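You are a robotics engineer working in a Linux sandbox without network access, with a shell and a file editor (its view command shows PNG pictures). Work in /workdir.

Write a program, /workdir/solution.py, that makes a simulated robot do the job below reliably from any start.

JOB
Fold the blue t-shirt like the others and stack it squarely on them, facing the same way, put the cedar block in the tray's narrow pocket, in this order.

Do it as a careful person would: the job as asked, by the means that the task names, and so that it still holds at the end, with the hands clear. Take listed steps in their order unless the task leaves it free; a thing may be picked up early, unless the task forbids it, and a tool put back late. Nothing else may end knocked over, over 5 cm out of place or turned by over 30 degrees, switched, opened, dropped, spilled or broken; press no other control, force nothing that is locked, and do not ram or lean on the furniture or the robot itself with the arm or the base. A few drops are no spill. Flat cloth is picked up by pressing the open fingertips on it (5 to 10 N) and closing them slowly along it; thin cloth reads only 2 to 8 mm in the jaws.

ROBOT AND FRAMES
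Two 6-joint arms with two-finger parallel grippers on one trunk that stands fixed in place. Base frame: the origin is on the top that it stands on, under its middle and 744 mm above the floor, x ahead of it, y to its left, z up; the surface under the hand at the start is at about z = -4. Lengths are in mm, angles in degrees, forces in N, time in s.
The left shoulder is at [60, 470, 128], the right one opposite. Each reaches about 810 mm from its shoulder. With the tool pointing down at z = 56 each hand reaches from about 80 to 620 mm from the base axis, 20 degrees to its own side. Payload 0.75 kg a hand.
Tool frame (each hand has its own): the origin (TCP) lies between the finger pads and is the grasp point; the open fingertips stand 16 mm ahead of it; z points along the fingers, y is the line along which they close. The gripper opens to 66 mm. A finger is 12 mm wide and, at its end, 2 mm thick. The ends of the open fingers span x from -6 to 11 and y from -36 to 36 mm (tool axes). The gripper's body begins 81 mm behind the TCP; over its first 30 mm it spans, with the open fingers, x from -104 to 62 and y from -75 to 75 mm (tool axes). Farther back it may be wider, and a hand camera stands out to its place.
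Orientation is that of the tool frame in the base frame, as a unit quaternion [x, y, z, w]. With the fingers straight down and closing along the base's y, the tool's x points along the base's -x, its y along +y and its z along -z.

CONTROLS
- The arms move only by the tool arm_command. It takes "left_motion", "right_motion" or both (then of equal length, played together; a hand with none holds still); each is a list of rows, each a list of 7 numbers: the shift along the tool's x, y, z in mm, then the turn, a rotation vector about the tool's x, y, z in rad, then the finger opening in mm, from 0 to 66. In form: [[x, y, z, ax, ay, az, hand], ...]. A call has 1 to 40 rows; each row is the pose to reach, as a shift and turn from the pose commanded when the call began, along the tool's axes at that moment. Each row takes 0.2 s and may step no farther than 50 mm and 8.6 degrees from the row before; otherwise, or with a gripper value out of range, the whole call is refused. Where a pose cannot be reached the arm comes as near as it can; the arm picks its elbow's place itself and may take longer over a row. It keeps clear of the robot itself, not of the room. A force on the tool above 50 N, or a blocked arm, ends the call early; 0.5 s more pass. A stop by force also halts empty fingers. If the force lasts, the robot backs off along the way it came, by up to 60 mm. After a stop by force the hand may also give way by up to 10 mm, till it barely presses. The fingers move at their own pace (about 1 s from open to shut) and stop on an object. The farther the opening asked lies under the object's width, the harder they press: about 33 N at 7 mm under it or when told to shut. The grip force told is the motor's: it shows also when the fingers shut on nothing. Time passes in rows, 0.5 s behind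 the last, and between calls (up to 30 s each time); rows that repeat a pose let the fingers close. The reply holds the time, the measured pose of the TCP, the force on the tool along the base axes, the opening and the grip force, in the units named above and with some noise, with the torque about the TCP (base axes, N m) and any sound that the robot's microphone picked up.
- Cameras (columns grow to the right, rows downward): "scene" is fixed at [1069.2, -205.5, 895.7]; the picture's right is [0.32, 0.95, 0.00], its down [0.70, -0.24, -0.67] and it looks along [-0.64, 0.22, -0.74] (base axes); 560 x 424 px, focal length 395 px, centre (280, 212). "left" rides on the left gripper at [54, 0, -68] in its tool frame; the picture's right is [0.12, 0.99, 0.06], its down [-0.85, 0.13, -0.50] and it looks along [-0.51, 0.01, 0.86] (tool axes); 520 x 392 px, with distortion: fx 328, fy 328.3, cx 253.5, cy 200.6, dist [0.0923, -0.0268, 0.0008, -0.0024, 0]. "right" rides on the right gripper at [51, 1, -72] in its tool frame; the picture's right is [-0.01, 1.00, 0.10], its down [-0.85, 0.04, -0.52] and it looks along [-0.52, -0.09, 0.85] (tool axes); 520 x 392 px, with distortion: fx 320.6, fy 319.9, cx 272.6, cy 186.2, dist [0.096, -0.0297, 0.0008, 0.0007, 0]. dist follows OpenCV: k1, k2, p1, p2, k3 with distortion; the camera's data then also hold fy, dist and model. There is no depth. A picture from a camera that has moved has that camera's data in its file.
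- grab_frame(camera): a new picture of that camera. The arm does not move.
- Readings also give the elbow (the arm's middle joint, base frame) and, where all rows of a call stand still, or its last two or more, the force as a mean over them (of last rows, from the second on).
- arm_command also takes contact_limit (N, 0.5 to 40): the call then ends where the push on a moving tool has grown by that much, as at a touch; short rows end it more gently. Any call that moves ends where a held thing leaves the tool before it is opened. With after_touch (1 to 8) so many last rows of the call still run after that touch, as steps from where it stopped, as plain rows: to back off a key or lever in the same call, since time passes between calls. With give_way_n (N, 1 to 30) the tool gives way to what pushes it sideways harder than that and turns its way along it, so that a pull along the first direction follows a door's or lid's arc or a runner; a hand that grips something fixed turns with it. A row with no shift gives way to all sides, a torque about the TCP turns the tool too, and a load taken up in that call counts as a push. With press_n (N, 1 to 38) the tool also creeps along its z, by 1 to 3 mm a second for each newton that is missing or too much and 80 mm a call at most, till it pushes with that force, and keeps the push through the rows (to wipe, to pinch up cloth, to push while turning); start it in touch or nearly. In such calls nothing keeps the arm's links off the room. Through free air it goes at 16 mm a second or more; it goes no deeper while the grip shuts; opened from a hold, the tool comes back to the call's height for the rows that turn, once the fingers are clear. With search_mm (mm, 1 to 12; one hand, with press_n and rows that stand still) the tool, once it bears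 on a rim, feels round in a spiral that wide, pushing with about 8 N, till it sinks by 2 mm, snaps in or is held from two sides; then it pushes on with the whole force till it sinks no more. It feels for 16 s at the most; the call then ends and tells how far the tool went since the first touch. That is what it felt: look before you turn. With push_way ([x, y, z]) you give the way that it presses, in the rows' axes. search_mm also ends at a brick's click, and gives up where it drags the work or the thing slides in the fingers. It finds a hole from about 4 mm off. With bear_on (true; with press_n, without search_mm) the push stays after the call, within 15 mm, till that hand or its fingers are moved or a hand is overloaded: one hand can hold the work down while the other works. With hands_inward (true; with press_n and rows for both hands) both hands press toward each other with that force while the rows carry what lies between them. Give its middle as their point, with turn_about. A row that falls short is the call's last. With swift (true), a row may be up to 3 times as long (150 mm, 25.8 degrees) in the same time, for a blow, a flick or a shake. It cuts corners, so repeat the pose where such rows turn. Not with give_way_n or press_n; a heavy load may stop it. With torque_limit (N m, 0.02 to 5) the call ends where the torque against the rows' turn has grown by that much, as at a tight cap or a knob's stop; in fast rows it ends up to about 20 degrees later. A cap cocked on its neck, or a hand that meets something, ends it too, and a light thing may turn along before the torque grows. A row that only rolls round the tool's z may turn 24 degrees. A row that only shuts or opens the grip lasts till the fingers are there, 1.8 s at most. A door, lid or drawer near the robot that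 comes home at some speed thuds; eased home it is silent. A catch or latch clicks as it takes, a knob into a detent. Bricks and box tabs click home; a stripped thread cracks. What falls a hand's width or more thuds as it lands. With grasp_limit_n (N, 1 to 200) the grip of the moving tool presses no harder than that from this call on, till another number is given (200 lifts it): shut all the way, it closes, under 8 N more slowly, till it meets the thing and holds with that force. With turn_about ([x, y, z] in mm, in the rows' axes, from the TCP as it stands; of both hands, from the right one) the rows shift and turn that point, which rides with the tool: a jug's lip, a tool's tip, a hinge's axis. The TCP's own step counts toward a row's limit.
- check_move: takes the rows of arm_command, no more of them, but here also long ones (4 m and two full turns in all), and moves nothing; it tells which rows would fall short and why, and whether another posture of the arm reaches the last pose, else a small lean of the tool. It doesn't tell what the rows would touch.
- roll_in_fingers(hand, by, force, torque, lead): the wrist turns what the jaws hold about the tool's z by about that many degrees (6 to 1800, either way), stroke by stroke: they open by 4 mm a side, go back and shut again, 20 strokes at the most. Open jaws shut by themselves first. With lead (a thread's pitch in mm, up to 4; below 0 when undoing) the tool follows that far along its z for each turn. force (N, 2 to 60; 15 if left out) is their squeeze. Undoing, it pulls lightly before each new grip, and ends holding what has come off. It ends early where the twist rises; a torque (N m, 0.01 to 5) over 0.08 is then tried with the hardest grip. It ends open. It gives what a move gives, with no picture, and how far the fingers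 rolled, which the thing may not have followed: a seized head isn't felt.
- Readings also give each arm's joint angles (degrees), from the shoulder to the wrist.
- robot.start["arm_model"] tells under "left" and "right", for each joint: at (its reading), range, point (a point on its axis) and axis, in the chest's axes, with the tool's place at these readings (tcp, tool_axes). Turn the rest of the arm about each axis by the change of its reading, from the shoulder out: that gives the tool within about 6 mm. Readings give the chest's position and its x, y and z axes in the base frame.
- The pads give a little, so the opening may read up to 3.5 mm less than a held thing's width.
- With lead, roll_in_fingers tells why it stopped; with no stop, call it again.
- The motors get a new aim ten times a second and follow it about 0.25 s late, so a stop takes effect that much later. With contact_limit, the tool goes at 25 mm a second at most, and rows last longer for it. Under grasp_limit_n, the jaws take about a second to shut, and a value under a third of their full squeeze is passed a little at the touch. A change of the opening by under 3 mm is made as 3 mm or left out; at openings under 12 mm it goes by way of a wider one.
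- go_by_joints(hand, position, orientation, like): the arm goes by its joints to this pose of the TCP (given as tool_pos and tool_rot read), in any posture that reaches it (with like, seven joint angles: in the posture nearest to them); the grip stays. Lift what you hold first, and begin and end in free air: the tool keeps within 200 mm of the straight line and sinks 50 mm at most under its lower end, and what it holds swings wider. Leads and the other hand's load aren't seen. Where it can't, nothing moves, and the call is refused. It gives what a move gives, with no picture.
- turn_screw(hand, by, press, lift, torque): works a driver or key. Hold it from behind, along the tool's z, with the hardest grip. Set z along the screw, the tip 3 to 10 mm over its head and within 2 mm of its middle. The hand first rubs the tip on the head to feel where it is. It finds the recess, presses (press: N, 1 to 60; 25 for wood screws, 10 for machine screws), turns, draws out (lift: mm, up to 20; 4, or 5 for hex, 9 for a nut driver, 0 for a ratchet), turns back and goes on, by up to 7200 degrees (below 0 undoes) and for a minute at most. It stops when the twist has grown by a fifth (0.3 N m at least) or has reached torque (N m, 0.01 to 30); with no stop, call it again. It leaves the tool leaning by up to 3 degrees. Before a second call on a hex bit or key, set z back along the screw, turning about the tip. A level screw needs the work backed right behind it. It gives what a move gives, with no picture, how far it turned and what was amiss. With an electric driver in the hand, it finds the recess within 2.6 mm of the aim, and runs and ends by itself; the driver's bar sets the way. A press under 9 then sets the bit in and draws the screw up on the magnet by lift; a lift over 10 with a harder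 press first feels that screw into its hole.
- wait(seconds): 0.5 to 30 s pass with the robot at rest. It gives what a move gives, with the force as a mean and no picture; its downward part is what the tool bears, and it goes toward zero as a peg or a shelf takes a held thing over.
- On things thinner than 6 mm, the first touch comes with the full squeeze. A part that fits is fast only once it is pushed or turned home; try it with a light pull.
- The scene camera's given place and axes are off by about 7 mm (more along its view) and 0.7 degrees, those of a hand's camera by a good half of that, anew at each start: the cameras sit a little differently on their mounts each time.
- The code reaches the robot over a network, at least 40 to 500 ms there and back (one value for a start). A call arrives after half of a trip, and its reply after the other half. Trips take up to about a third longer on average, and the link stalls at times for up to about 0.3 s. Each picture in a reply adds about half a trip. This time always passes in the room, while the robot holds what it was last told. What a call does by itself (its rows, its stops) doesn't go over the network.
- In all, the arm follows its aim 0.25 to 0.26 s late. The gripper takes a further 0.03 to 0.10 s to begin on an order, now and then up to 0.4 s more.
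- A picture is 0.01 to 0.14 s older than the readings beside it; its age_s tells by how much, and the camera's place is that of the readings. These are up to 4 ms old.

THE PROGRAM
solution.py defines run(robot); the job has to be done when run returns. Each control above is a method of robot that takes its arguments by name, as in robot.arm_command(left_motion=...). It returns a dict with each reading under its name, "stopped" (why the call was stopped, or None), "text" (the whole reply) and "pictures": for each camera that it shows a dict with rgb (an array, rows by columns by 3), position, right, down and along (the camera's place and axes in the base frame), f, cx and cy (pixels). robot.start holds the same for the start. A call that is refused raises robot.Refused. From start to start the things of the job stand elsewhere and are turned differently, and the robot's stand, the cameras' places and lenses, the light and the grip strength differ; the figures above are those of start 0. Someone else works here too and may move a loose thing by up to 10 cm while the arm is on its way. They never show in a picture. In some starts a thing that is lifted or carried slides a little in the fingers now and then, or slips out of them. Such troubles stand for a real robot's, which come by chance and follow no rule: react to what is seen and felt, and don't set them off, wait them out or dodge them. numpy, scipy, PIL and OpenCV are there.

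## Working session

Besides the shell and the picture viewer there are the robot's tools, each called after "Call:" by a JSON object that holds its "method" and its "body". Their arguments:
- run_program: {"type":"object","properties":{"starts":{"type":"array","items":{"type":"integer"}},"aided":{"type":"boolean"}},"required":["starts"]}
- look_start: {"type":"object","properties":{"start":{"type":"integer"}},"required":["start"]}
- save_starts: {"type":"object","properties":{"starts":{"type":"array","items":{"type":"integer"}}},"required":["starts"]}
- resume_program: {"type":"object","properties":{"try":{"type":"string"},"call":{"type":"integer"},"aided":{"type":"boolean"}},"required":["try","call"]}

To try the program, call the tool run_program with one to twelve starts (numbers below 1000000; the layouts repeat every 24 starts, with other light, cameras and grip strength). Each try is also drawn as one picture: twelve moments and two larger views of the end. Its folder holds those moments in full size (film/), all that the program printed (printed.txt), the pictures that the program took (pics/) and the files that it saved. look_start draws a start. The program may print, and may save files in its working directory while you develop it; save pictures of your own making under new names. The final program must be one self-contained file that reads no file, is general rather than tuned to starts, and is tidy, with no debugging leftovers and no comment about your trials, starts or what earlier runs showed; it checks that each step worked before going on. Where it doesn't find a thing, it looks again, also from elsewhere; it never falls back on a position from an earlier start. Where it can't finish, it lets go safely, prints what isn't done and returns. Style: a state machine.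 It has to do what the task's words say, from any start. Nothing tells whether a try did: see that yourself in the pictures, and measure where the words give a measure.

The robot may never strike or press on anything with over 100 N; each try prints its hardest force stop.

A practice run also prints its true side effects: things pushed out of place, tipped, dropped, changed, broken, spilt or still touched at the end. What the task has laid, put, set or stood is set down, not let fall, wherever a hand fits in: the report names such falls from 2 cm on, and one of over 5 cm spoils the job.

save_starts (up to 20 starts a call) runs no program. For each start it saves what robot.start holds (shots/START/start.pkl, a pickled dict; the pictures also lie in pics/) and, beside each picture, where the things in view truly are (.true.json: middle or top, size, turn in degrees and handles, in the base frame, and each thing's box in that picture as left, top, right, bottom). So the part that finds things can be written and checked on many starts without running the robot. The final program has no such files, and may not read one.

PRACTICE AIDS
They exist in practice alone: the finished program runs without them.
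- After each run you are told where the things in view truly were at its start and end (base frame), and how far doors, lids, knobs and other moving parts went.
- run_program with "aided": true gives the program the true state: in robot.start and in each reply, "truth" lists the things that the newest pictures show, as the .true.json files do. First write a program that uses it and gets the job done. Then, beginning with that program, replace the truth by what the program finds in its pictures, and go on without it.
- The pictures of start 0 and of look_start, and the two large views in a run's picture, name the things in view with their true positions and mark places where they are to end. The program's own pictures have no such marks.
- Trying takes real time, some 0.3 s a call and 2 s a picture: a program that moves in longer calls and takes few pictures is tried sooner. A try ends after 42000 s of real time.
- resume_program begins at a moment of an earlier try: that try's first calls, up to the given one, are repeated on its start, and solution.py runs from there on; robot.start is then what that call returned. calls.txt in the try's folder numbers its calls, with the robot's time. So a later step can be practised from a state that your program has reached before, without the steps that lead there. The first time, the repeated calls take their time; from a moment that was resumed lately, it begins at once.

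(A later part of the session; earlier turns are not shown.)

Call:
{"method": "run_program", "body": {"starts": [3012,3013,3014,3015,3016,3017,3018,3019,3020,3021,3022,3023]}}

```text
start 3012: the program ran to its end; ended at 395 s after 255 calls; force stops 0; side effects: none; picture: runs/048_start3012/film.png
truly, at the start (base frame, mm): blue whale t-shirt middle [566.0, 341.0, 21.0], its own corners (two of the hem, then the upper outer ends) [[533.0, 333.0, -1.0], [558.0, 324.0, -8.0], [616.0, 250.0, -8.0], [548.0, 443.0, -8.0]], the middle of its top edge [611.0, 354.0, -7.0], 21% lying open; cedar block middle [349.0, 348.0, 2.0], turned 131.0 degrees; tray's narrow pocket top [457.0, -386.0, -4.0], turned 89.0 degrees
truly, at the end (base frame, mm): blue whale t-shirt middle [618.0, -385.0, 46.0], its own corners (two of the hem, then the upper outer ends) [[506.0, -420.0, 36.0], [522.0, -341.0, 36.0], [597.0, -403.0, 54.0], [600.0, -331.0, 32.0]], the middle of its top edge [510.0, -397.0, 43.0], 27% lying open; cedar block middle [465.0, -385.0, 7.0], turned -90.0 degrees; tray's narrow pocket top [465.0, -385.0, -4.0], turned 90.0 degrees; bamboo wardrobe tray middle [584.0, -384.0, -2.0], turned 90.0 degrees; folded green t-shirt middle [616.0, -384.0, 24.0]; folded yellow t-shirt middle [618.0, -384.0, 5.0]
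Done.

start 3013: the program ran to its end; ended at 416 s after 264 calls; force stops 0; side effects: none; picture: runs/048_start3013/film.png
truly, at the start (base frame, mm): blue whale t-shirt middle [484.0, 461.0, 24.0], its own corners (two of the hem, then the upper outer ends) [[453.0, 447.0, 2.0], [479.0, 443.0, -5.0], [549.0, 380.0, -5.0], [449.0, 559.0, -5.0]], the middle of its top edge [526.0, 482.0, -5.0], 21% lying open; cedar block middle [335.0, 424.0, 5.0], turned 54.0 degrees; tray's narrow pocket top [468.0, -338.0, -2.0], turned 71.0 degrees
truly, at the end (base frame, mm): blue whale t-shirt middle [630.0, -391.0, 50.0], its own corners (two of the hem, then the upper outer ends) [[538.0, -384.0, 39.0], [553.0, -322.0, 39.0], [580.0, -412.0, 46.0], [626.0, -349.0, 37.0]], the middle of its top edge [525.0, -348.0, 42.0], 28% lying open; cedar block middle [477.0, -337.0, 9.0], turned -111.0 degrees; tray's narrow pocket top [475.0, -334.0, -2.0], turned 71.0 degrees; folded green t-shirt middle [616.0, -384.0, 27.0]; bamboo wardrobe tray middle [587.0, -372.0, 1.0], turned 71.0 degrees; folded yellow t-shirt middle [618.0, -384.0, 8.0]
Done.

start 3014: the program ran to its end; ended at 364 s after 255 calls; force stops 0; side effects: none; picture: runs/048_start3014/film.png
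truly, at the start (base frame, mm): blue whale t-shirt middle [610.0, 398.0, 22.0], its own corners (two of the hem, then the upper outer ends) [[577.0, 389.0, 0.0], [602.0, 380.0, -7.0], [660.0, 307.0, -7.0], [592.0, 500.0, -7.0]], the middle of its top edge [655.0, 411.0, -7.0], 21% lying open; cedar block middle [409.0, 402.0, 3.0], turned -41.0 degrees; tray's narrow pocket top [292.0, -483.0, -3.0], turned 117.0 degrees
truly, at the end (base frame, mm): blue whale t-shirt middle [457.0, -400.0, 50.0], its own corners (two of the hem, then the upper outer ends) [[381.0, -432.0, 42.0], [387.0, -425.0, 45.0], [445.0, -438.0, 53.0], [405.0, -374.0, 38.0]], the middle of its top edge [345.0, -452.0, 39.0], 28% lying open; cedar block middle [297.0, -476.0, 8.0], turned 120.0 degrees; tray's narrow pocket top [296.0, -478.0, -3.0], turned 120.0 degrees; folded green t-shirt middle [437.0, -398.0, 25.0]; bamboo wardrobe tray middle [407.0, -414.0, 0.0], turned 120.0 degrees; folded yellow t-shirt middle [438.0, -395.0, 6.0]
Done.

start 3015: the program ran to its end; ended at 387 s after 258 calls; force stops 0; side effects: none; picture: runs/048_start3015/film.png
truly, at the start (base frame, mm): blue whale t-shirt middle [495.0, 348.0, 29.0], its own corners (two of the hem, then the upper outer ends) [[470.0, 326.0, 7.0], [496.0, 328.0, 0.0], [580.0, 287.0, -1.0], [435.0, 432.0, 0.0]], the middle of its top edge [530.0, 379.0, 0.0], 21% lying open; cedar block middle [354.0, 332.0, 9.0], turned -40.0 degrees; tray's narrow pocket top [338.0, -435.0, 3.0], turned 87.0 degrees; folded green t-shirt middle [497.0, -443.0, 33.0]; bamboo wardrobe tray middle [463.0, -441.0, 6.0], turned 87.0 degrees; folded yellow t-shirt middle [499.0, -441.0, 13.0]
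truly, at the end (base frame, mm): blue whale t-shirt middle [518.0, -432.0, 52.0], its own corners (two of the hem, then the upper outer ends) [[408.0, -445.0, 44.0], [418.0, -401.0, 44.0], [495.0, -463.0, 54.0], [499.0, -377.0, 41.0]], the middle of its top edge [408.0, -429.0, 52.0], 26% lying open; cedar block middle [343.0, -428.0, 14.0], turned 88.0 degrees; tray's narrow pocket top [345.0, -428.0, 3.0], turned 89.0 degrees; folded green t-shirt middle [507.0, -430.0, 31.0]; bamboo wardrobe tray middle [471.0, -430.0, 6.0], turned 89.0 degrees; folded yellow t-shirt middle [509.0, -427.0, 13.0]
Done.

start 3016: the program ran to its end; ended at 506 s after 289 calls; force stops 0; side effects: none; picture: runs/048_start3016/film.png
truly, at the start (base frame, mm): blue whale t-shirt middle [300.0, 407.0, 28.0], its own corners (two of the hem, then the upper outer ends) [[268.0, 399.0, 6.0], [292.0, 390.0, -1.0], [349.0, 315.0, -1.0], [285.0, 509.0, 0.0]], the middle of its top edge [346.0, 419.0, 0.0], 21% lying open; cedar block middle [257.0, 307.0, 8.0], turned 170.0 degrees; tray's narrow pocket top [273.0, -365.0, 3.0], turned 94.0 degrees; folded green t-shirt middle [437.0, -355.0, 33.0]; folded yellow t-shirt middle [439.0, -353.0, 13.0]; bamboo wardrobe tray middle [402.0, -356.0, 6.0], turned 94.0 degrees
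truly, at the end (base frame, mm): blue whale t-shirt middle [465.0, -358.0, 54.0], its own corners (two of the hem, then the upper outer ends) [[358.0, -394.0, 44.0], [362.0, -337.0, 46.0], [436.0, -400.0, 55.0], [453.0, -317.0, 42.0]], the middle of its top edge [356.0, -362.0, 52.0], 27% lying open; cedar block middle [280.0, -368.0, 13.0], turned 94.0 degrees; tray's narrow pocket top [279.0, -367.0, 3.0], turned 94.0 degrees; folded green t-shirt middle [449.0, -359.0, 31.0]; bamboo wardrobe tray middle [408.0, -358.0, 6.0], turned 94.0 degrees; folded yellow t-shirt middle [451.0, -356.0, 12.0]
return_tray: a move ended early: stopped in row 1 (right hand): the held thing left the tool; the commanded pose is now the measured one
Done.

start 3017: the program ran to its end; ended at 449 s after 284 calls; force stops 0; side effects: none; picture: runs/048_start3017/film.png
truly, at the start (base frame, mm): blue whale t-shirt middle [581.0, 341.0, 30.0], its own corners (two of the hem, then the upper outer ends) [[549.0, 332.0, 8.0], [574.0, 323.0, 1.0], [635.0, 252.0, 1.0], [560.0, 443.0, 1.0]], the middle of its top edge [626.0, 356.0, 1.0], 21% lying open; cedar block middle [416.0, 396.0, 10.0], turned -104.0 degrees; tray's narrow pocket top [287.0, -400.0, 5.0], turned 78.0 degrees; bamboo wardrobe tray middle [415.0, -427.0, 8.0], turned 78.0 degrees
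truly, at the end (base frame, mm): blue whale t-shirt middle [458.0, -449.0, 53.0], its own corners (two of the hem, then the upper outer ends) [[357.0, -433.0, 46.0], [370.0, -404.0, 46.0], [405.0, -481.0, 51.0], [457.0, -392.0, 40.0]], the middle of its top edge [349.0, -422.0, 53.0], 26% lying open; cedar block middle [293.0, -390.0, 16.0], turned 81.0 degrees; tray's narrow pocket top [292.0, -392.0, 5.0], turned 81.0 degrees; folded green t-shirt middle [447.0, -442.0, 32.0]; bamboo wardrobe tray middle [422.0, -413.0, 8.0], turned 81.0 degrees; folded yellow t-shirt middle [450.0, -440.0, 14.0]
park_block: the cedar block is not in sight
Done.

start 3018: the program ran to its end; ended at 419 s after 260 calls; force stops 0; side effects: none; picture: runs/048_start3018/film.png
truly, at the start (base frame, mm): blue whale t-shirt middle [504.0, 247.0, 21.0], its own corners (two of the hem, then the upper outer ends) [[471.0, 252.0, -1.0], [490.0, 234.0, -8.0], [513.0, 143.0, -8.0], [529.0, 347.0, -8.0]], the middle of its top edge [551.0, 241.0, -8.0], 22% lying open; cedar block middle [290.0, 323.0, 1.0], turned -166.0 degrees; tray's narrow pocket top [230.0, -559.0, -5.0], turned 107.0 degrees
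truly, at the end (base frame, mm): blue whale t-shirt middle [392.0, -510.0, 46.0], its own corners (two of the hem, then the upper outer ends) [[312.0, -545.0, 38.0], [305.0, -520.0, 37.0], [371.0, -555.0, 46.0], [359.0, -471.0, 33.0]], the middle of its top edge [279.0, -550.0, 40.0], 28% lying open; cedar block middle [233.0, -556.0, 6.0], turned 110.0 degrees; tray's narrow pocket top [233.0, -557.0, -5.0], turned 110.0 degrees; folded green t-shirt middle [370.0, -508.0, 23.0]; folded yellow t-shirt middle [371.0, -505.0, 5.0]; bamboo wardrobe tray middle [343.0, -517.0, -2.0], turned 110.0 degrees
return_tray: a move ended early: stopped in row 1 (right hand): the held thing left the tool; the commanded pose is now the measured one
Done.

start 3019: the program ran to its end; ended at 380 s after 266 calls; force stops 0; side effects: none; picture: runs/048_start3019/film.png
truly, at the start (base frame, mm): blue whale t-shirt middle [333.0, 363.0, 29.0], its own corners (two of the hem, then the upper outer ends) [[300.0, 357.0, 6.0], [324.0, 346.0, -1.0], [377.0, 269.0, -1.0], [322.0, 466.0, 0.0]], the middle of its top edge [379.0, 373.0, 0.0], 21% lying open; cedar block middle [205.0, 291.0, 8.0], turned -67.0 degrees; tray's narrow pocket top [286.0, -477.0, 3.0], turned 113.0 degrees; folded green t-shirt middle [436.0, -415.0, 33.0]; folded yellow t-shirt middle [437.0, -411.0, 13.0]; bamboo wardrobe tray middle [404.0, -427.0, 6.0], turned 113.0 degrees
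truly, at the end (base frame, mm): blue whale t-shirt middle [458.0, -400.0, 52.0], its own corners (two of the hem, then the upper outer ends) [[382.0, -458.0, 44.0], [368.0, -413.0, 44.0], [427.0, -458.0, 51.0], [422.0, -364.0, 40.0]], the middle of its top edge [355.0, -447.0, 45.0], 27% lying open; cedar block middle [290.0, -476.0, 13.0], turned 113.0 degrees; tray's narrow pocket top [292.0, -474.0, 3.0], turned 113.0 degrees; folded green t-shirt middle [447.0, -408.0, 31.0]; bamboo wardrobe tray middle [410.0, -423.0, 6.0], turned 113.0 degrees; folded yellow t-shirt middle [448.0, -404.0, 12.0]
Done.

start 3020: the program ran to its end; ended at 416 s after 302 calls; force stops 0; side effects: none; picture: runs/048_start3020/film.png
truly, at the start (base frame, mm): blue whale t-shirt middle [381.0, 499.0, 28.0], its own corners (two of the hem, then the upper outer ends) [[355.0, 477.0, 6.0], [381.0, 480.0, -1.0], [466.0, 439.0, -1.0], [320.0, 583.0, 0.0]], the middle of its top edge [416.0, 530.0, 0.0], 21% lying open; cedar block middle [171.0, 365.0, 9.0], turned -90.0 degrees; tray's narrow pocket top [309.0, -424.0, 3.0], turned 102.0 degrees; folded green t-shirt middle [466.0, -400.0, 32.0]; folded yellow t-shirt middle [468.0, -397.0, 13.0]; bamboo wardrobe tray middle [430.0, -399.0, 6.0], turned 102.0 degrees
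truly, at the end (base frame, mm): blue whale t-shirt middle [490.0, -387.0, 52.0], its own corners (two of the hem, then the upper outer ends) [[397.0, -439.0, 44.0], [381.0, -365.0, 44.0], [438.0, -424.0, 49.0], [476.0, -339.0, 43.0]], the middle of its top edge [388.0, -430.0, 51.0], 27% lying open; cedar block middle [319.0, -425.0, 14.0], turned 103.0 degrees; tray's narrow pocket top [318.0, -425.0, 3.0], turned 103.0 degrees; folded green t-shirt middle [478.0, -397.0, 31.0]; bamboo wardrobe tray middle [439.0, -397.0, 6.0], turned 103.0 degrees; folded yellow t-shirt middle [479.0, -397.0, 12.0]
return_tray: a move ended early: stopped in row 6 (right hand): the held thing left the tool; the commanded pose is now the measured one
Done.

start 3021: the program ran to its end; ended at 409 s after 266 calls; force stops 0; side effects: none; picture: runs/048_start3021/film.png
truly, at the start (base frame, mm): blue whale t-shirt middle [593.0, 334.0, 26.0], its own corners (two of the hem, then the upper outer ends) [[562.0, 321.0, 4.0], [588.0, 315.0, -3.0], [655.0, 250.0, -3.0], [561.0, 432.0, -3.0]], the middle of its top edge [636.0, 353.0, -3.0], 21% lying open; cedar block middle [419.0, 431.0, 7.0], turned -179.0 degrees; tray's narrow pocket top [323.0, -448.0, 1.0], turned 90.0 degrees; folded green t-shirt middle [479.0, -452.0, 31.0]; folded yellow t-shirt middle [481.0, -450.0, 11.0]; bamboo wardrobe tray middle [457.0, -447.0, 4.0], turned 90.0 degrees
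truly, at the end (base frame, mm): blue whale t-shirt middle [496.0, -446.0, 51.0], its own corners (two of the hem, then the upper outer ends) [[392.0, -461.0, 42.0], [397.0, -380.0, 42.0], [444.0, -477.0, 49.0], [506.0, -395.0, 38.0]], the middle of its top edge [391.0, -447.0, 51.0], 26% lying open; cedar block middle [320.0, -441.0, 13.0], turned 91.0 degrees; tray's narrow pocket top [321.0, -440.0, 1.0], turned 91.0 degrees; folded green t-shirt middle [484.0, -441.0, 30.0]; bamboo wardrobe tray middle [455.0, -437.0, 4.0], turned 91.0 degrees; folded yellow t-shirt middle [486.0, -439.0, 11.0]
Done.

start 3022: the program ran to its end; ended at 410 s after 301 calls; force stops 0; side effects: none; picture: runs/048_start3022/film.png
truly, at the start (base frame, mm): blue whale t-shirt middle [452.0, 491.0, 25.0], its own corners (two of the hem, then the upper outer ends) [[422.0, 475.0, 3.0], [449.0, 472.0, -4.0], [522.0, 414.0, -4.0], [411.0, 586.0, -3.0]], the middle of its top edge [493.0, 514.0, -3.0], 22% lying open; cedar block middle [248.0, 483.0, 6.0], turned 149.0 degrees; tray's narrow pocket top [405.0, -231.0, 0.0], turned 84.0 degrees; folded green t-shirt middle [554.0, -247.0, 29.0]; bamboo wardrobe tray middle [523.0, -243.0, 2.0], turned 84.0 degrees; folded yellow t-shirt middle [557.0, -245.0, 9.0]
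truly, at the end (base frame, mm): blue whale t-shirt middle [568.0, -242.0, 50.0], its own corners (two of the hem, then the upper outer ends) [[466.0, -256.0, 41.0], [477.0, -188.0, 40.0], [530.0, -268.0, 50.0], [547.0, -193.0, 38.0]], the middle of its top edge [457.0, -242.0, 46.0], 28% lying open; cedar block middle [408.0, -233.0, 11.0], turned 88.0 degrees; tray's narrow pocket top [408.0, -230.0, 0.0], turned 85.0 degrees; folded green t-shirt middle [557.0, -246.0, 28.0]; bamboo wardrobe tray middle [525.0, -240.0, 2.0], turned 85.0 degrees; folded yellow t-shirt middle [559.0, -244.0, 9.0]
fetch_tray: a move ended early: stopped in row 4 (right hand): the held thing left the tool; the commanded pose is now the measured one
Done.

start 3023: the program ran to its end; ended at 453 s after 317 calls; force stops 0; side effects: none; picture: runs/048_start3023/film.png
truly, at the start (base frame, mm): blue whale t-shirt middle [274.0, 418.0, 22.0], its own corners (two of the hem, then the upper outer ends) [[241.0, 410.0, 0.0], [266.0, 401.0, -7.0], [323.0, 327.0, -7.0], [258.0, 521.0, -6.0]], the middle of its top edge [320.0, 431.0, -6.0], 21% lying open; cedar block middle [162.0, 358.0, 3.0], turned 141.0 degrees; tray's narrow pocket top [286.0, -444.0, -3.0], turned 122.0 degrees; folded green t-shirt middle [426.0, -358.0, 27.0]; bamboo wardrobe tray middle [396.0, -376.0, 0.0], turned 122.0 degrees; folded yellow t-shirt middle [427.0, -355.0, 7.0]
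truly, at the end (base frame, mm): blue whale t-shirt middle [450.0, -344.0, 50.0], its own corners (two of the hem, then the upper outer ends) [[384.0, -407.0, 38.0], [361.0, -376.0, 45.0], [444.0, -374.0, 52.0], [417.0, -322.0, 36.0]], the middle of its top edge [357.0, -409.0, 44.0], 28% lying open; cedar block middle [294.0, -443.0, 8.0], turned 126.0 degrees; tray's narrow pocket top [296.0, -442.0, -3.0], turned 125.0 degrees; folded green t-shirt middle [437.0, -347.0, 26.0]; bamboo wardrobe tray middle [402.0, -367.0, 0.0], turned 125.0 degrees; folded yellow t-shirt middle [437.0, -344.0, 7.0]
fetch_tray: a move ended early: stopped in row 8 (right hand): the held thing left the tool; the commanded pose is now the measured one
return_tray: a move ended early: stopped in row 8 (right hand): the held thing left the tool; the commanded pose is now the measured one
Done.
```

Call:
{"method": "save_starts", "body": {"starts": [3012,3013,3014,3015,3016,3017,3018,3019,3020,3021,3022,3023]}}

```text
shots/3012: start.pkl, pics/000_scene.true.json, pics/000_right.true.json, pics/000_left.true.json
shots/3013: start.pkl, pics/000_scene.true.json, pics/000_right.true.json, pics/000_left.true.json
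shots/3014: start.pkl, pics/000_scene.true.json, pics/000_right.true.json, pics/000_left.true.json
shots/3015: start.pkl, pics/000_scene.true.json, pics/000_right.true.json, pics/000_left.true.json
shots/3016: start.pkl, pics/000_scene.true.json, pics/000_right.true.json, pics/000_left.true.json
shots/3017: start.pkl, pics/000_scene.true.json, pics/000_right.true.json, pics/000_left.true.json
shots/3018: start.pkl, pics/000_scene.true.json, pics/000_right.true.json, pics/000_left.true.json
shots/3019: start.pkl, pics/000_scene.true.json, pics/000_right.true.json, pics/000_left.true.json
shots/3020: start.pkl, pics/000_scene.true.json, pics/000_right.true.json, pics/000_left.true.json
shots/3021: start.pkl, pics/000_scene.true.json, pics/000_right.true.json, pics/000_left.true.json
shots/3022: start.pkl, pics/000_scene.true.json, pics/000_right.true.json, pics/000_left.true.json
shots/3023: start.pkl, pics/000_scene.true.json, pics/000_right.true.json, pics/000_left.true.json
```

View /workdir/runs/048_start3016/film.png

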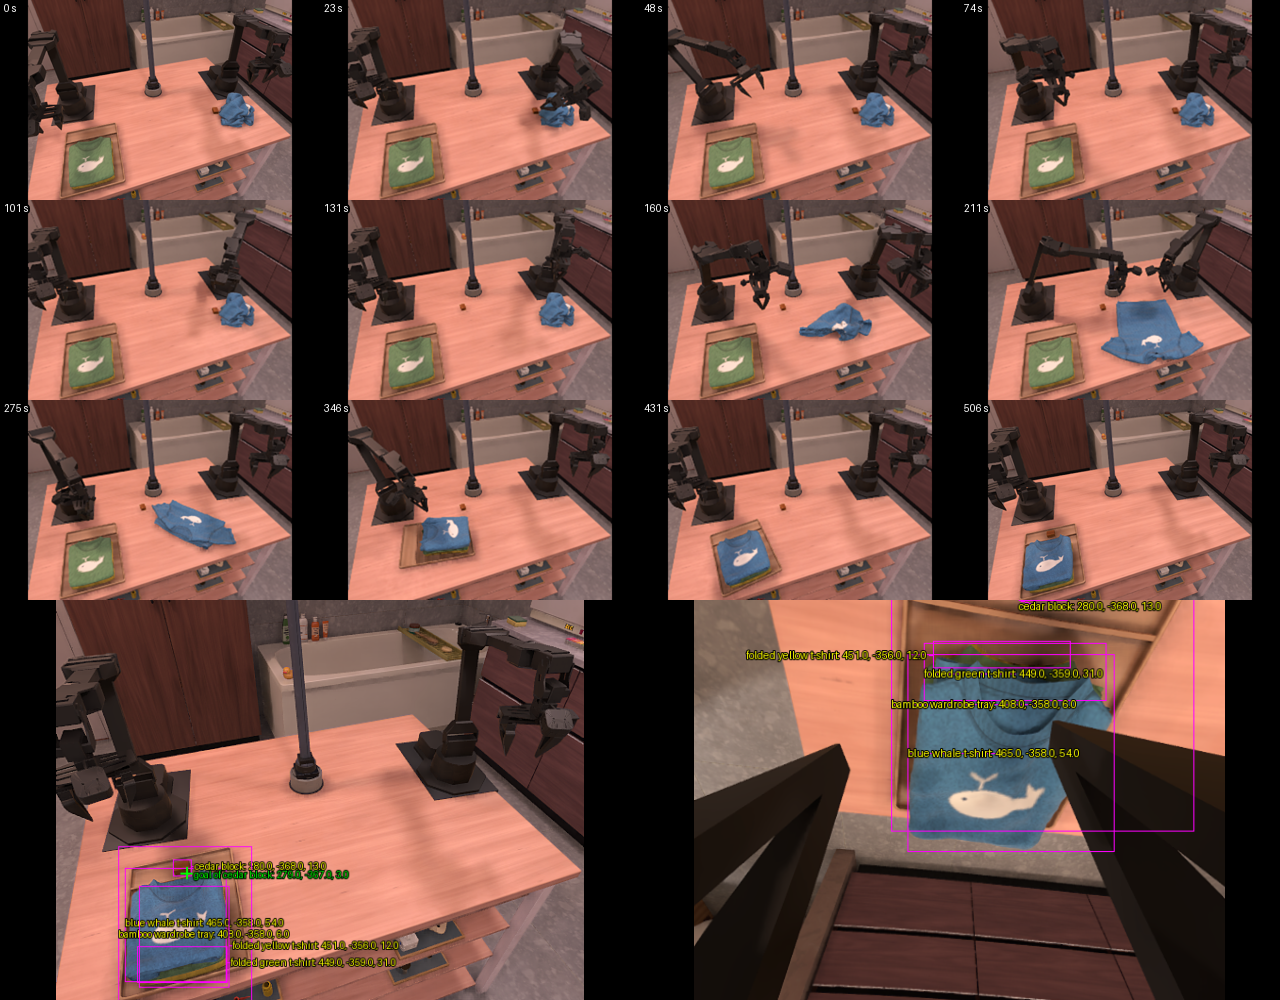

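```bash
cd /workdir && ls runs/048_start3016 runs/048_start3016/film; ls runs/048_start3016/pics | tail -30; grep -n "left the tool" -B6 -A2 runs/048_start3016/calls.txt | cut -c1-300; cat dev/replay.py
```

```text
runs/048_start3016:
calls.txt
film
film.png
pics
printed.txt
solution.py

runs/048_start3016/film:
00_0s.png
01_23s.png
02_48s.png
03_74s.png
04_101s.png
05_131s.png
06_160s.png
07_211s.png
08_275s.png
09_346s.png
10_431s.png
11_506s.png
250_right.json
250_right.png
253_right.json
253_right.png
255_right.json
255_right.png
266_right.json
266_right.png
288_right.json
288_right.png
290_right.json
290_right.png
292_right.json
292_right.png
295_right.json
295_right.png
309_right.json
309_right.png
311_right.json
311_right.png
314_right.json
314_right.png
317_right.json
317_right.png
319_right.json
319_right.png
322_right.json
322_right.png
329_right.json
329_right.png
"""replay.py runs : runs a plain run's own solution.py against its saved pictures and an ideal arm; writes dev.txt and log.pkl"""
import sys,pickle,os,glob,json,numpy as np,types
from PIL import Image
from scipy.spatial.transform import Rotation as Rot
def axes(p):
    u,_,v=np.linalg.svd(np.stack([p['right'],p['down'],p['along']],1)); return u@v
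class End(BaseException): pass
class Fake:
    class Refused(Exception): pass
    def __init__(s,run,G):
        s.G=G; s.run=run; n=run.split('start')[-1]
        s.start=pickle.load(open(f'/workdir/shots/{n}/start.pkl','rb')); s.cur={k:v for k,v in s.start.items() if k!='pictures'}; s.cur['text']=''; s.n=0
        s.calls=[l.split() for l in open(run+'/calls.txt')]; s.mount={}
        s.files=dict(zip([int(c[0]) for c in s.calls if c[3]=='grab_frame'],sorted(glob.glob(run+'/pics/*.json'))[3:]))
        s.said=[l.strip() for l in open(run+'/printed.txt')]
        for h in('left','right'):
            R=Rot.from_quat(s.start[h+'_tool_rot']).as_matrix(); p=s.start['pictures'][h]
            s.mount[h]=R.T@(np.array(p['position'])-s.start[h+'_tool_pos']),R.T@axes(p)
    def step(s,name):
        s.n+=1
        if s.n>len(s.calls) or s.calls[s.n-1][3]!=name: print('diverged at',s.n,name); raise End
        s.cur['time']=s.calls[s.n-1][1]
    def pic(s,n,h):
        f=s.files[n][:-5]
        if f.endswith(h): return dict(json.load(open(f+'.json')),rgb=np.array(Image.open(f+'.png').convert('RGB')))
    def grab_frame(s,camera):
        s.step('grab_frame'); p=s.pic(s.n,camera)
        if p is None: print('diverged at picture',s.n); raise End
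        return dict(s.cur,pictures={camera:p})
    def check_move(s,**k):
        s.step('check_move'); return dict(text='short' if s.calls[s.n][3]=='check_move' else 'ok')
    def settle(s):
        k=s.n
        while k<len(s.calls) and s.calls[k][3]=='grab_frame':
            k+=1
            for h in('left','right'):
                p=s.pic(k,h)
                if p:
                    R=axes(p)@s.mount[h][1].T; s.cur[h+'_tool_pos']=np.array(p['position'])-R@s.mount[h][0]; s.cur[h+'_tool_rot']=Rot.from_matrix(R).as_quat()
        return dict(s.cur)
    def go_by_joints(s,hand,position,orientation,like):
        s.step('go_by_joints'); s.cur[hand+'_tool_pos']=position; s.cur[hand+'_tool_rot']=orientation; return s.settle()
    def arm_command(s,**kw):
        s.step('arm_command'); import inspect
        names=[f.function for f in inspect.stack(0)]
        for h in('left','right'):
            rows=kw.get(h+'_motion')
            if not rows: continue
            a=s.rig().arms[h]; o,F=a.command; r=np.array(rows[-1]); G=s.G
            q=G['joints_of'](h,o+F@r[:3],F@Rot.from_rotvec(r[3:6]).as_matrix()); p,R=G['pose_of'](h,q+a.lag(q))
            least=30 if {'take_block','set_block_down'}&set(names) else 3
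            if s.n in EMPTY: least=0
            if 'slide_tray' in names:
                rest=[c[3] for c in s.calls[s.n:]]+['grab_frame']
                if rest[:rest.index('grab_frame')].count('arm_command')>3: least=7
            s.cur[h+'_tool_pos']=p; s.cur[h+'_tool_rot']=Rot.from_matrix(R).as_quat(); s.cur[h+'_grip_width']=max(r[6],least)
        return s.settle()
EMPTY=[int(x) for x in sys.argv[2:]]
for run in sorted(glob.glob('/workdir/runs/'+sys.argv[1])):
    os.chdir(run); m=types.ModuleType('sol'); sys.modules['sol']=m; G=vars(m)
    exec(compile(open('solution.py').read()+open('/workdir/dev/harness.py').read()+'STARTS={}\nRESUME=None\n'+open('/workdir/dev/probe.py').read().replace('finally: T.save()\n    setattr','finally: pass\n    setattr').replace('T.attach(job.rig)','T.attach(job.rig); robot.rig=lambda: job.rig'),'sol','exec'),G)
    print(run)
    try: G['run'](Fake(run,G))
    except End: pass
```

```bash
cd /workdir && head -5 runs/048_start3016/calls.txt; for s in 3016 3018 3020 3022 3023; do echo == $s; awk '{printf "%s:%s%s ", $1, substr($4,1,2), ($4=="arm_command"?"("$2")":"")}' runs/048_start$s/calls.txt | tr ' ' '\n' | tail -n +150 | tr '\n' ' '; echo; done; cat dev/probe.py; cat dev/harness.py
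```

```text
1 1.2 s go_by_joints
2 2.5 s go_by_joints
3 5.4 s arm_command
4 5.7 s grab_frame
5 7.8 s arm_command
== 3016
150:ar(253.3) 151:ar(258.7) 152:gr 153:ar(262.4) 154:gr 155:ar(266.1) 156:gr 157:ch 158:ar(274.8) 159:gr 160:ar(276.9) 161:ar(279.4) 162:ar(281.4) 163:ch 164:ar(283.8) 165:ch 166:ar(286.7) 167:ar(289.1) 168:ch 169:ar(291.9) 170:ar(294.3) 171:ar(296.6) 172:ar(297.6) 173:ar(300.1) 174:gr 175:ar(303.2) 176:gr 177:ar(306.6) 178:gr 179:ar(309.4) 180:gr 181:ar(314.9) 182:gr 183:gr 184:ar(317.9) 185:gr 186:gr 187:ar(320.6) 188:gr 189:gr 190:ar(325.7) 191:gr 192:gr 193:ar(328.1) 194:ar(329.4) 195:ar(332.2) 196:ar(337.2) 197:ar(342.0) 198:ar(345.6) 199:ar(354.5) 200:ar(356.9) 201:ar(357.9) 202:ar(360.0) 203:gr 204:ar(363.1) 205:gr 206:ar(366.4) 207:gr 208:ar(369.1) 209:gr 210:ar(374.6) 211:ar(380.4) 212:gr 213:ar(383.5) 214:gr 215:ar(386.8) 216:gr 217:ar(389.5) 218:gr 219:ch 220:ch 221:ch 222:ch 223:ch 224:ch 225:ch 226:ch 227:ch 228:ar(400.4) 229:gr 230:ar(402.4) 231:ar(404.9) 232:ar(407.0) 233:ch 234:ar(409.3) 235:ch 236:ar(412.1) 237:ar(414.7) 238:ar(417.1) 239:ch 240:ar(419.9) 241:ar(422.3) 242:ar(423.0) 243:ar(424.3) 244:ar(426.5) 245:ar(427.5) 246:ar(431.3) 247:ar(432.4) 248:ar(436.0) 249:gr 250:ar(439.5) 251:gr 252:ar(443.2) 253:gr 254:ch 255:ar(448.5) 256:gr 257:ar(450.5) 258:ar(452.8) 259:ar(455.0) 260:ch 261:ar(457.4) 262:ch 263:ar(460.1) 264:ch 265:ar(462.8) 266:ar(465.1) 267:ar(466.1) 268:ar(471.7) 269:gr 270:ar(475.3) 271:gr 272:ar(479.0) 273:gr 274:ar(482.6) 275:ar(485.8) 276:gr 277:ar(487.5) 278:gr 279:ch 280:ar(490.2) 281:gr 282:ar(492.7) 283:ar(494.3) 284:ar(498.7) 285:ar(500.6) 286:ar(502.0) 287:ar(503.2) 288:gr 289:ar(505.6) 
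== 3018
150:ar(238.4) 151:gr 152:ar(242.0) 153:gr 154:ch 155:ch 156:ar(250.4) 157:gr 158:ar(252.2) 159:ar(254.6) 160:ar(256.6) 161:ch 162:ar(258.8) 163:ch 164:ar(261.4) 165:ch 166:ar(263.8) 167:ar(264.8) 168:ar(267.1) 169:gr 170:ar(270.1) 171:gr 172:ar(273.2) 173:gr 174:ar(275.8) 175:gr 176:ar(281.4) 177:gr 178:gr 179:ar(284.1) 180:gr 181:gr 182:ar(286.6) 183:gr 184:gr 185:ar(291.5) 186:gr 187:gr 188:ar(293.6) 189:ar(294.8) 190:ar(297.5) 191:ar(302.1) 192:ar(306.8) 193:ar(310.3) 194:ar(319.1) 195:ar(321.4) 196:ar(322.4) 197:ar(324.3) 198:gr 199:ar(327.3) 200:gr 201:ar(330.4) 202:gr 203:ar(332.9) 204:gr 205:ar(337.9) 206:ar(343.9) 207:gr 208:ar(346.9) 209:gr 210:ar(350.0) 211:gr 212:ar(352.5) 213:gr 214:ch 215:ch 216:ch 217:ch 218:ch 219:ch 220:ch 221:ch 222:ch 223:ar(362.3) 224:gr 225:ar(364.1) 226:ar(366.3) 227:ar(368.2) 228:ch 229:ar(370.4) 230:ch 231:ar(373.0) 232:ch 233:ar(374.4) 234:ar(375.6) 235:ar(377.8) 236:ar(378.7) 237:ar(382.1) 238:ar(383.0) 239:ar(386.6) 240:gr 241:ar(389.9) 242:gr 243:ar(393.4) 244:gr 245:ar(396.7) 246:ar(400.2) 247:gr 248:ar(401.6) 249:gr 250:ch 251:ar(404.1) 252:gr 253:ar(406.4) 254:ar(407.8) 255:ar(412.1) 256:ar(413.9) 257:ar(415.2) 258:ar(416.4) 259:gr 260:ar(418.8) 
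== 3020
150:gr 151:ar(186.7) 152:gr 153:gr 154:ar(188.3) 155:ar(189.3) 156:ar(195.9) 157:ar(203.1) 158:ar(205.1) 159:gr 160:gr 161:ar(207.2) 162:gr 163:gr 164:ar(209.0) 165:gr 166:gr 167:ar(212.3) 168:ar(217.6) 169:gr 170:ar(220.5) 171:gr 172:ar(223.6) 173:gr 174:ch 175:ar(231.2) 176:gr 177:ar(232.6) 178:ar(234.8) 179:ar(236.6) 180:ch 181:ar(238.5) 182:ch 183:ar(240.8) 184:ar(243.0) 185:ch 186:ar(245.3) 187:ar(247.3) 188:ar(248.1) 189:ar(250.3) 190:gr 191:ar(252.8) 192:gr 193:ar(255.6) 194:gr 195:ar(257.7) 196:gr 197:ar(262.8) 198:gr 199:gr 200:ar(264.9) 201:gr 202:gr 203:ar(266.9) 204:gr 205:gr 206:ar(271.0) 207:gr 208:gr 209:ar(272.5) 210:ar(273.5) 211:ar(276.1) 212:ar(280.5) 213:ar(284.9) 214:ar(288.4) 215:ar(296.9) 216:ar(299.1) 217:ar(299.9) 218:ar(301.8) 219:gr 220:ar(304.4) 221:gr 222:ar(307.1) 223:gr 224:ar(309.2) 225:gr 226:ar(313.7) 227:ar(319.3) 228:gr 229:ar(321.8) 230:gr 231:ar(324.6) 232:gr 233:ar(326.7) 234:gr 235:ch 236:ch 237:ch 238:ch 239:ch 240:ch 241:ch 242:ch 243:ch 244:ar(334.6) 245:gr 246:ar(336.1) 247:ar(338.3) 248:ar(340.1) 249:ch 250:ar(342.0) 251:ch 252:ar(344.2) 253:ar(346.4) 254:ch 255:ar(348.8) 256:ar(349.8) 257:ar(351.8) 258:ar(352.5) 259:ar(355.7) 260:ar(356.5) 261:ar(359.9) 262:gr 263:ar(362.9) 264:gr 265:ar(366.0) 266:gr 267:ch 268:ch 269:ar(373.6) 270:gr 271:ar(375.0) 272:ar(377.0) 273:ar(378.9) 274:ch 275:ar(380.8) 276:ch 277:ar(383.1) 278:ch 279:ar(385.1) 280:ar(385.9) 281:ar(387.9) 282:gr 283:ar(390.9) 284:gr 285:ar(394.0) 286:gr 287:ar(396.9) 288:ar(400.1) 289:gr 290:ar(401.1) 291:gr 292:ch 293:ar(403.0) 294:gr 295:ar(404.8) 296:ar(406.1) 297:ar(410.1) 298:ar(411.7) 299:ar(412.9) 300:ar(413.9) 301:gr 302:ar(415.6) 
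== 3022
150:gr 151:ar(205.8) 152:ar(211.0) 153:gr 154:ar(213.9) 155:gr 156:ar(217.2) 157:gr 158:ch 159:ch 160:ch 161:ch 162:ch 163:ch 164:ch 165:ch 166:ch 167:ar(225.9) 168:gr 169:ar(227.4) 170:ar(229.6) 171:ar(231.3) 172:ch 173:ar(233.2) 174:ch 175:ar(235.2) 176:ar(236.2) 177:ar(238.2) 178:ar(239.0) 179:ar(241.0) 180:ar(241.8) 181:ar(244.3) 182:gr 183:ar(246.8) 184:gr 185:ar(249.5) 186:gr 187:ar(251.7) 188:gr 189:ch 190:ch 191:ch 192:ch 193:ch 194:ch 195:ch 196:ch 197:ch 198:ar(261.3) 199:gr 200:ar(262.7) 201:ar(264.9) 202:ar(266.7) 203:ch 204:ar(268.5) 205:ch 206:ar(270.8) 207:ch 208:ar(273.1) 209:ar(275.1) 210:ar(275.9) 211:ar(278.1) 212:gr 213:ar(280.6) 214:gr 215:ar(283.3) 216:gr 217:ar(285.4) 218:gr 219:ar(290.6) 220:gr 221:gr 222:ar(292.6) 223:gr 224:gr 225:ar(294.4) 226:gr 227:gr 228:ar(298.5) 229:gr 230:gr 231:ar(300.0) 232:ar(301.0) 233:ar(303.4) 234:ar(308.0) 235:ar(312.4) 236:ar(315.8) 237:ar(324.4) 238:ar(326.6) 239:ar(327.4) 240:ar(329.4) 241:gr 242:ar(331.9) 243:gr 244:ar(334.7) 245:gr 246:ar(336.8) 247:gr 248:ar(341.3) 249:ar(346.9) 250:gr 251:ar(349.4) 252:gr 253:ar(352.3) 254:gr 255:ar(354.4) 256:gr 257:ch 258:ch 259:ch 260:ch 261:ch 262:ch 263:ch 264:ch 265:ch 266:ar(362.3) 267:gr 268:ar(363.7) 269:ar(365.7) 270:ar(367.5) 271:ch 272:ar(369.8) 273:ar(371.6) 274:ch 275:ar(373.9) 276:ch 277:ar(376.1) 278:ar(378.1) 279:ar(378.9) 280:ar(380.5) 281:gr 282:ar(383.4) 283:gr 284:ar(386.7) 285:gr 286:ar(389.5) 287:ar(392.7) 288:gr 289:ar(393.8) 290:gr 291:ch 292:ar(397.1) 293:gr 294:ar(399.1) 295:ar(400.4) 296:ar(404.0) 297:ar(405.6) 298:ar(406.8) 299:ar(407.8) 300:gr 301:ar(410.1) 
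== 3023
150:gr 151:ar(206.4) 152:gr 153:gr 154:ar(209.7) 155:ar(214.9) 156:gr 157:ar(217.7) 158:gr 159:ar(220.8) 160:gr 161:ch 162:ar(227.9) 163:gr 164:ar(229.3) 165:ar(231.3) 166:ar(233.1) 167:ch 168:ar(235.0) 169:ch 170:ar(237.2) 171:ar(239.4) 172:ar(241.6) 173:ch 174:ar(243.8) 175:ar(246.5) 176:ar(247.5) 177:ar(249.5) 178:ar(250.2) 179:ar(251.4) 180:ar(252.2) 181:ar(254.6) 182:gr 183:ar(257.1) 184:gr 185:ar(259.8) 186:gr 187:ar(261.9) 188:gr 189:ch 190:ar(269.3) 191:gr 192:ar(270.6) 193:ar(272.8) 194:ar(274.6) 195:ch 196:ar(276.4) 197:ch 198:ar(278.8) 199:ch 200:ar(280.6) 201:ar(281.4) 202:ar(283.6) 203:gr 204:ar(286.0) 205:gr 206:ar(288.8) 207:gr 208:ar(291.0) 209:gr 210:ar(295.9) 211:gr 212:gr 213:ar(297.9) 214:gr 215:gr 216:ar(299.7) 217:gr 218:gr 219:ar(303.7) 220:gr 221:gr 222:ar(305.1) 223:ar(306.3) 224:ar(308.7) 225:ar(313.3) 226:ar(317.9) 227:ar(321.2) 228:ar(329.8) 229:ar(332.0) 230:ar(332.8) 231:ar(334.4) 232:gr 233:ar(336.8) 234:gr 235:ar(339.5) 236:gr 237:ar(341.6) 238:gr 239:ar(345.9) 240:ar(351.5) 241:gr 242:ar(354.0) 243:gr 244:ar(356.7) 245:gr 246:ar(358.7) 247:gr 248:ch 249:ch 250:ch 251:ch 252:ch 253:ch 254:ch 255:ch 256:ch 257:ar(366.7) 258:gr 259:ar(368.0) 260:ar(370.0) 261:ar(371.8) 262:ch 263:ar(373.6) 264:ch 265:ar(375.9) 266:ar(378.0) 267:ch 268:ar(381.1) 269:ar(382.0) 270:ar(384.0) 271:ar(384.8) 272:ar(387.6) 273:ar(388.4) 274:ar(391.8) 275:gr 276:ar(394.7) 277:gr 278:ar(397.8) 279:gr 280:ch 281:ar(404.2) 282:gr 283:ar(405.5) 284:ar(407.5) 285:ar(409.3) 286:ch 287:ar(411.1) 288:ch 289:ar(413.4) 290:ch 291:ar(415.6) 292:ar(417.8) 293:ar(420.0) 294:ar(422.0) 295:ar(422.8) 296:ar(424.8) 297:gr 298:ar(427.6) 299:gr 300:ar(430.7) 301:gr 302:ar(433.5) 303:ar(436.4) 304:gr 305:ar(437.5) 306:gr 307:ch 308:ar(440.8) 309:gr 310:ar(442.7) 311:ar(444.1) 312:ar(447.7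) 313:ar(449.3) 314:ar(450.4) 315:ar(451.4) 316:gr 317:ar(453.0) 
def spy(name, show=lambda r: r):
    f = globals()[name]
    def g(*a, **k):
        try: r = f(*a, **k)
        except Trouble as e: log('    ~', name, 'TROUBLE', e); raise
        log('    ~', name, show(r)); return r
    globals()[name] = g
Box.__repr__ = lambda b: f'Box({b.middle} {b.angle:.1f}° {b.long:.0f}x{b.wide:.0f})'
def _bodies(o): return int(o.area/100), *[f'[{b.angle:.0f}° w{b.width:.0f} wav{b.waviness:.0f} l{b.long:.0f} chest{length(np.subtract(*b.sides(FOLD_LINE).values())):.0f} {b.origin}]' for b in (Body(o, 0), Body(o, -45))]
for _n in ('calibrate', 'shift_seen', 'find_block', 'block_near', 'block_in', 'fit_tray', 'crowding'): spy(_n)
spy('folded_shirt', lambda r: r[:2]); spy('find_shirt', _bodies)
def _state(name):
    f = getattr(Job, name)
    def g(self):
        T = self.rig.robot
        T.mark(name, **{k: (dict(vars(v)) if isinstance(v, Box) else (v.grid.low, v.grid.cell, np.packbits(v.mask), v.mask.shape) if isinstance(v, Outline) else set(v) if isinstance(v, set) else v) for k, v in vars(self).items() if k != 'rig'})
        try: return f(self)
        except (Trouble, T.Refused) as e: log('!! TROUBLE', name, e); raise
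        finally: T.save()
    setattr(Job, name, g)
def run(robot):
    T = Tap(robot); job = Job(T); T.attach(job.rig)
    if RESUME:
        for k, v in RESUME['extra'].items():
            if isinstance(v, dict): v = Box(**v)
            elif isinstance(v, tuple): v = Outline(Grid(v[0], v[0]+(np.array(v[3])-.5)*v[1], v[1]), np.unpackbits(v[2])[:np.prod(v[3])].reshape(v[3]) > 0)
            setattr(job, k, v)
        Job.gauge = lambda s: RESUME['name']
    for n in Job.TRIES: _state(n)
    try: job.run(); T.mark('end')
    except Exception as e: log(traceback.format_exc()); print(repr(e))
    finally: T.save()
import time, pickle, traceback, base64
np.set_printoptions(precision=1, suppress=True, linewidth=200)
_LOG = open('dev.txt', 'w')
def log(*a): print(*a, file=_LOG, flush=True)
class Tap:
    def __init__(s, robot):
        s.r = robot; s.start = robot.start; s.Refused = robot.Refused; s.n = RESUME['n'] if RESUME else 0
        s.t0 = time.time(); s.rig = None; s.truth = robot.start.get('truth'); s.marks = {}; s.views = []; s.calls = []; s.label = ''
    def _state(s):
        return dict(n=s.n, table=s.rig.table, arms={h: dict(hidden=a.hidden, wood=a.wood, error=a.error, slip=a.slip, command=a.command, aim=a.aim, pose=dict(vars(a.pose))) for h, a in s.rig.arms.items()})
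    def grab_frame(s, camera):
        rep = s.r.grab_frame(camera=camera); s.n += 1; s.truth = rep.get('truth') or s.truth
        a = s.rig.arms.get(camera)
        s.views.append(dict(n=s.n, label=s.label, camera=camera, picture=rep['pictures'][camera], truth=rep.get('truth'), table=s.rig.table, arm=a and dict(tcp=a.tcp, axes=a.axes, joints=a.joints, error=a.error, opening=a.opening)))
        return rep
    def arm_command(s, **kw):
        rep = s.r.arm_command(**kw); s.n += 1
        s.calls.append((s.n, s.label, kw, {k: v for k, v in rep.items() if k != 'pictures'}))
        log(f"[{s.n}] {s.label} rows={len(kw.get('left_motion') or kw.get('right_motion'))} t={rep['time']} real={time.time()-s.t0:.0f}", {k: v for k, v in kw.items() if 'motion' not in k} or '', rep['stopped'] or '', [l for l in rep['text'].split('\n') if l.split(':')[0] not in rep] or '')
        for h, a in s.rig.arms.items():
            if h+'_motion' in kw:
                a.read(rep); log(f"    {h[0]} {a.tip} d={a.tip-a.pose.tip} yaw={a.pose.yaw:.0f} lean={np.round(a.pose.lean)} F={rep[h+'_wrist_force']} w={a.opening} g={a.squeeze}")
        return rep
    def __getattr__(s, name):
        def call(**kw):
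            rep = getattr(s.r, name)(**kw); s.n += 1; log(f'[{s.n}] {name}', rep.get('stopped'), rep['text'][:90] if name == 'check_move' else ''); return rep
        return call
    def attach(s, rig):
        s.rig = rig
        if RESUME:
            rig.table = RESUME['table']
            for h, d in RESUME['arms'].items():
                vars(rig.arms[h]).update(d); rig.arms[h].pose = Pose(**d['pose'])
    def mark(s, name, **extra):
        s.label = name; k = name
        while k in s.marks: k += '+'
        s.marks[k] = dict(s._state(), name=name, extra=extra, start=s.number()); log('==', k, s.n)
    def thing(s, key):
        for t in s.truth or []:
            if key in t['name']: return t
    def number(s):
        return RESUME['start'] if RESUME else STARTS.get(round(s.start['pictures']['scene']['position'][0], 1))
    def save(s):
        pickle.dump(dict(marks=s.marks, views=s.views, calls=s.calls), open('log.pkl', 'wb'))
```

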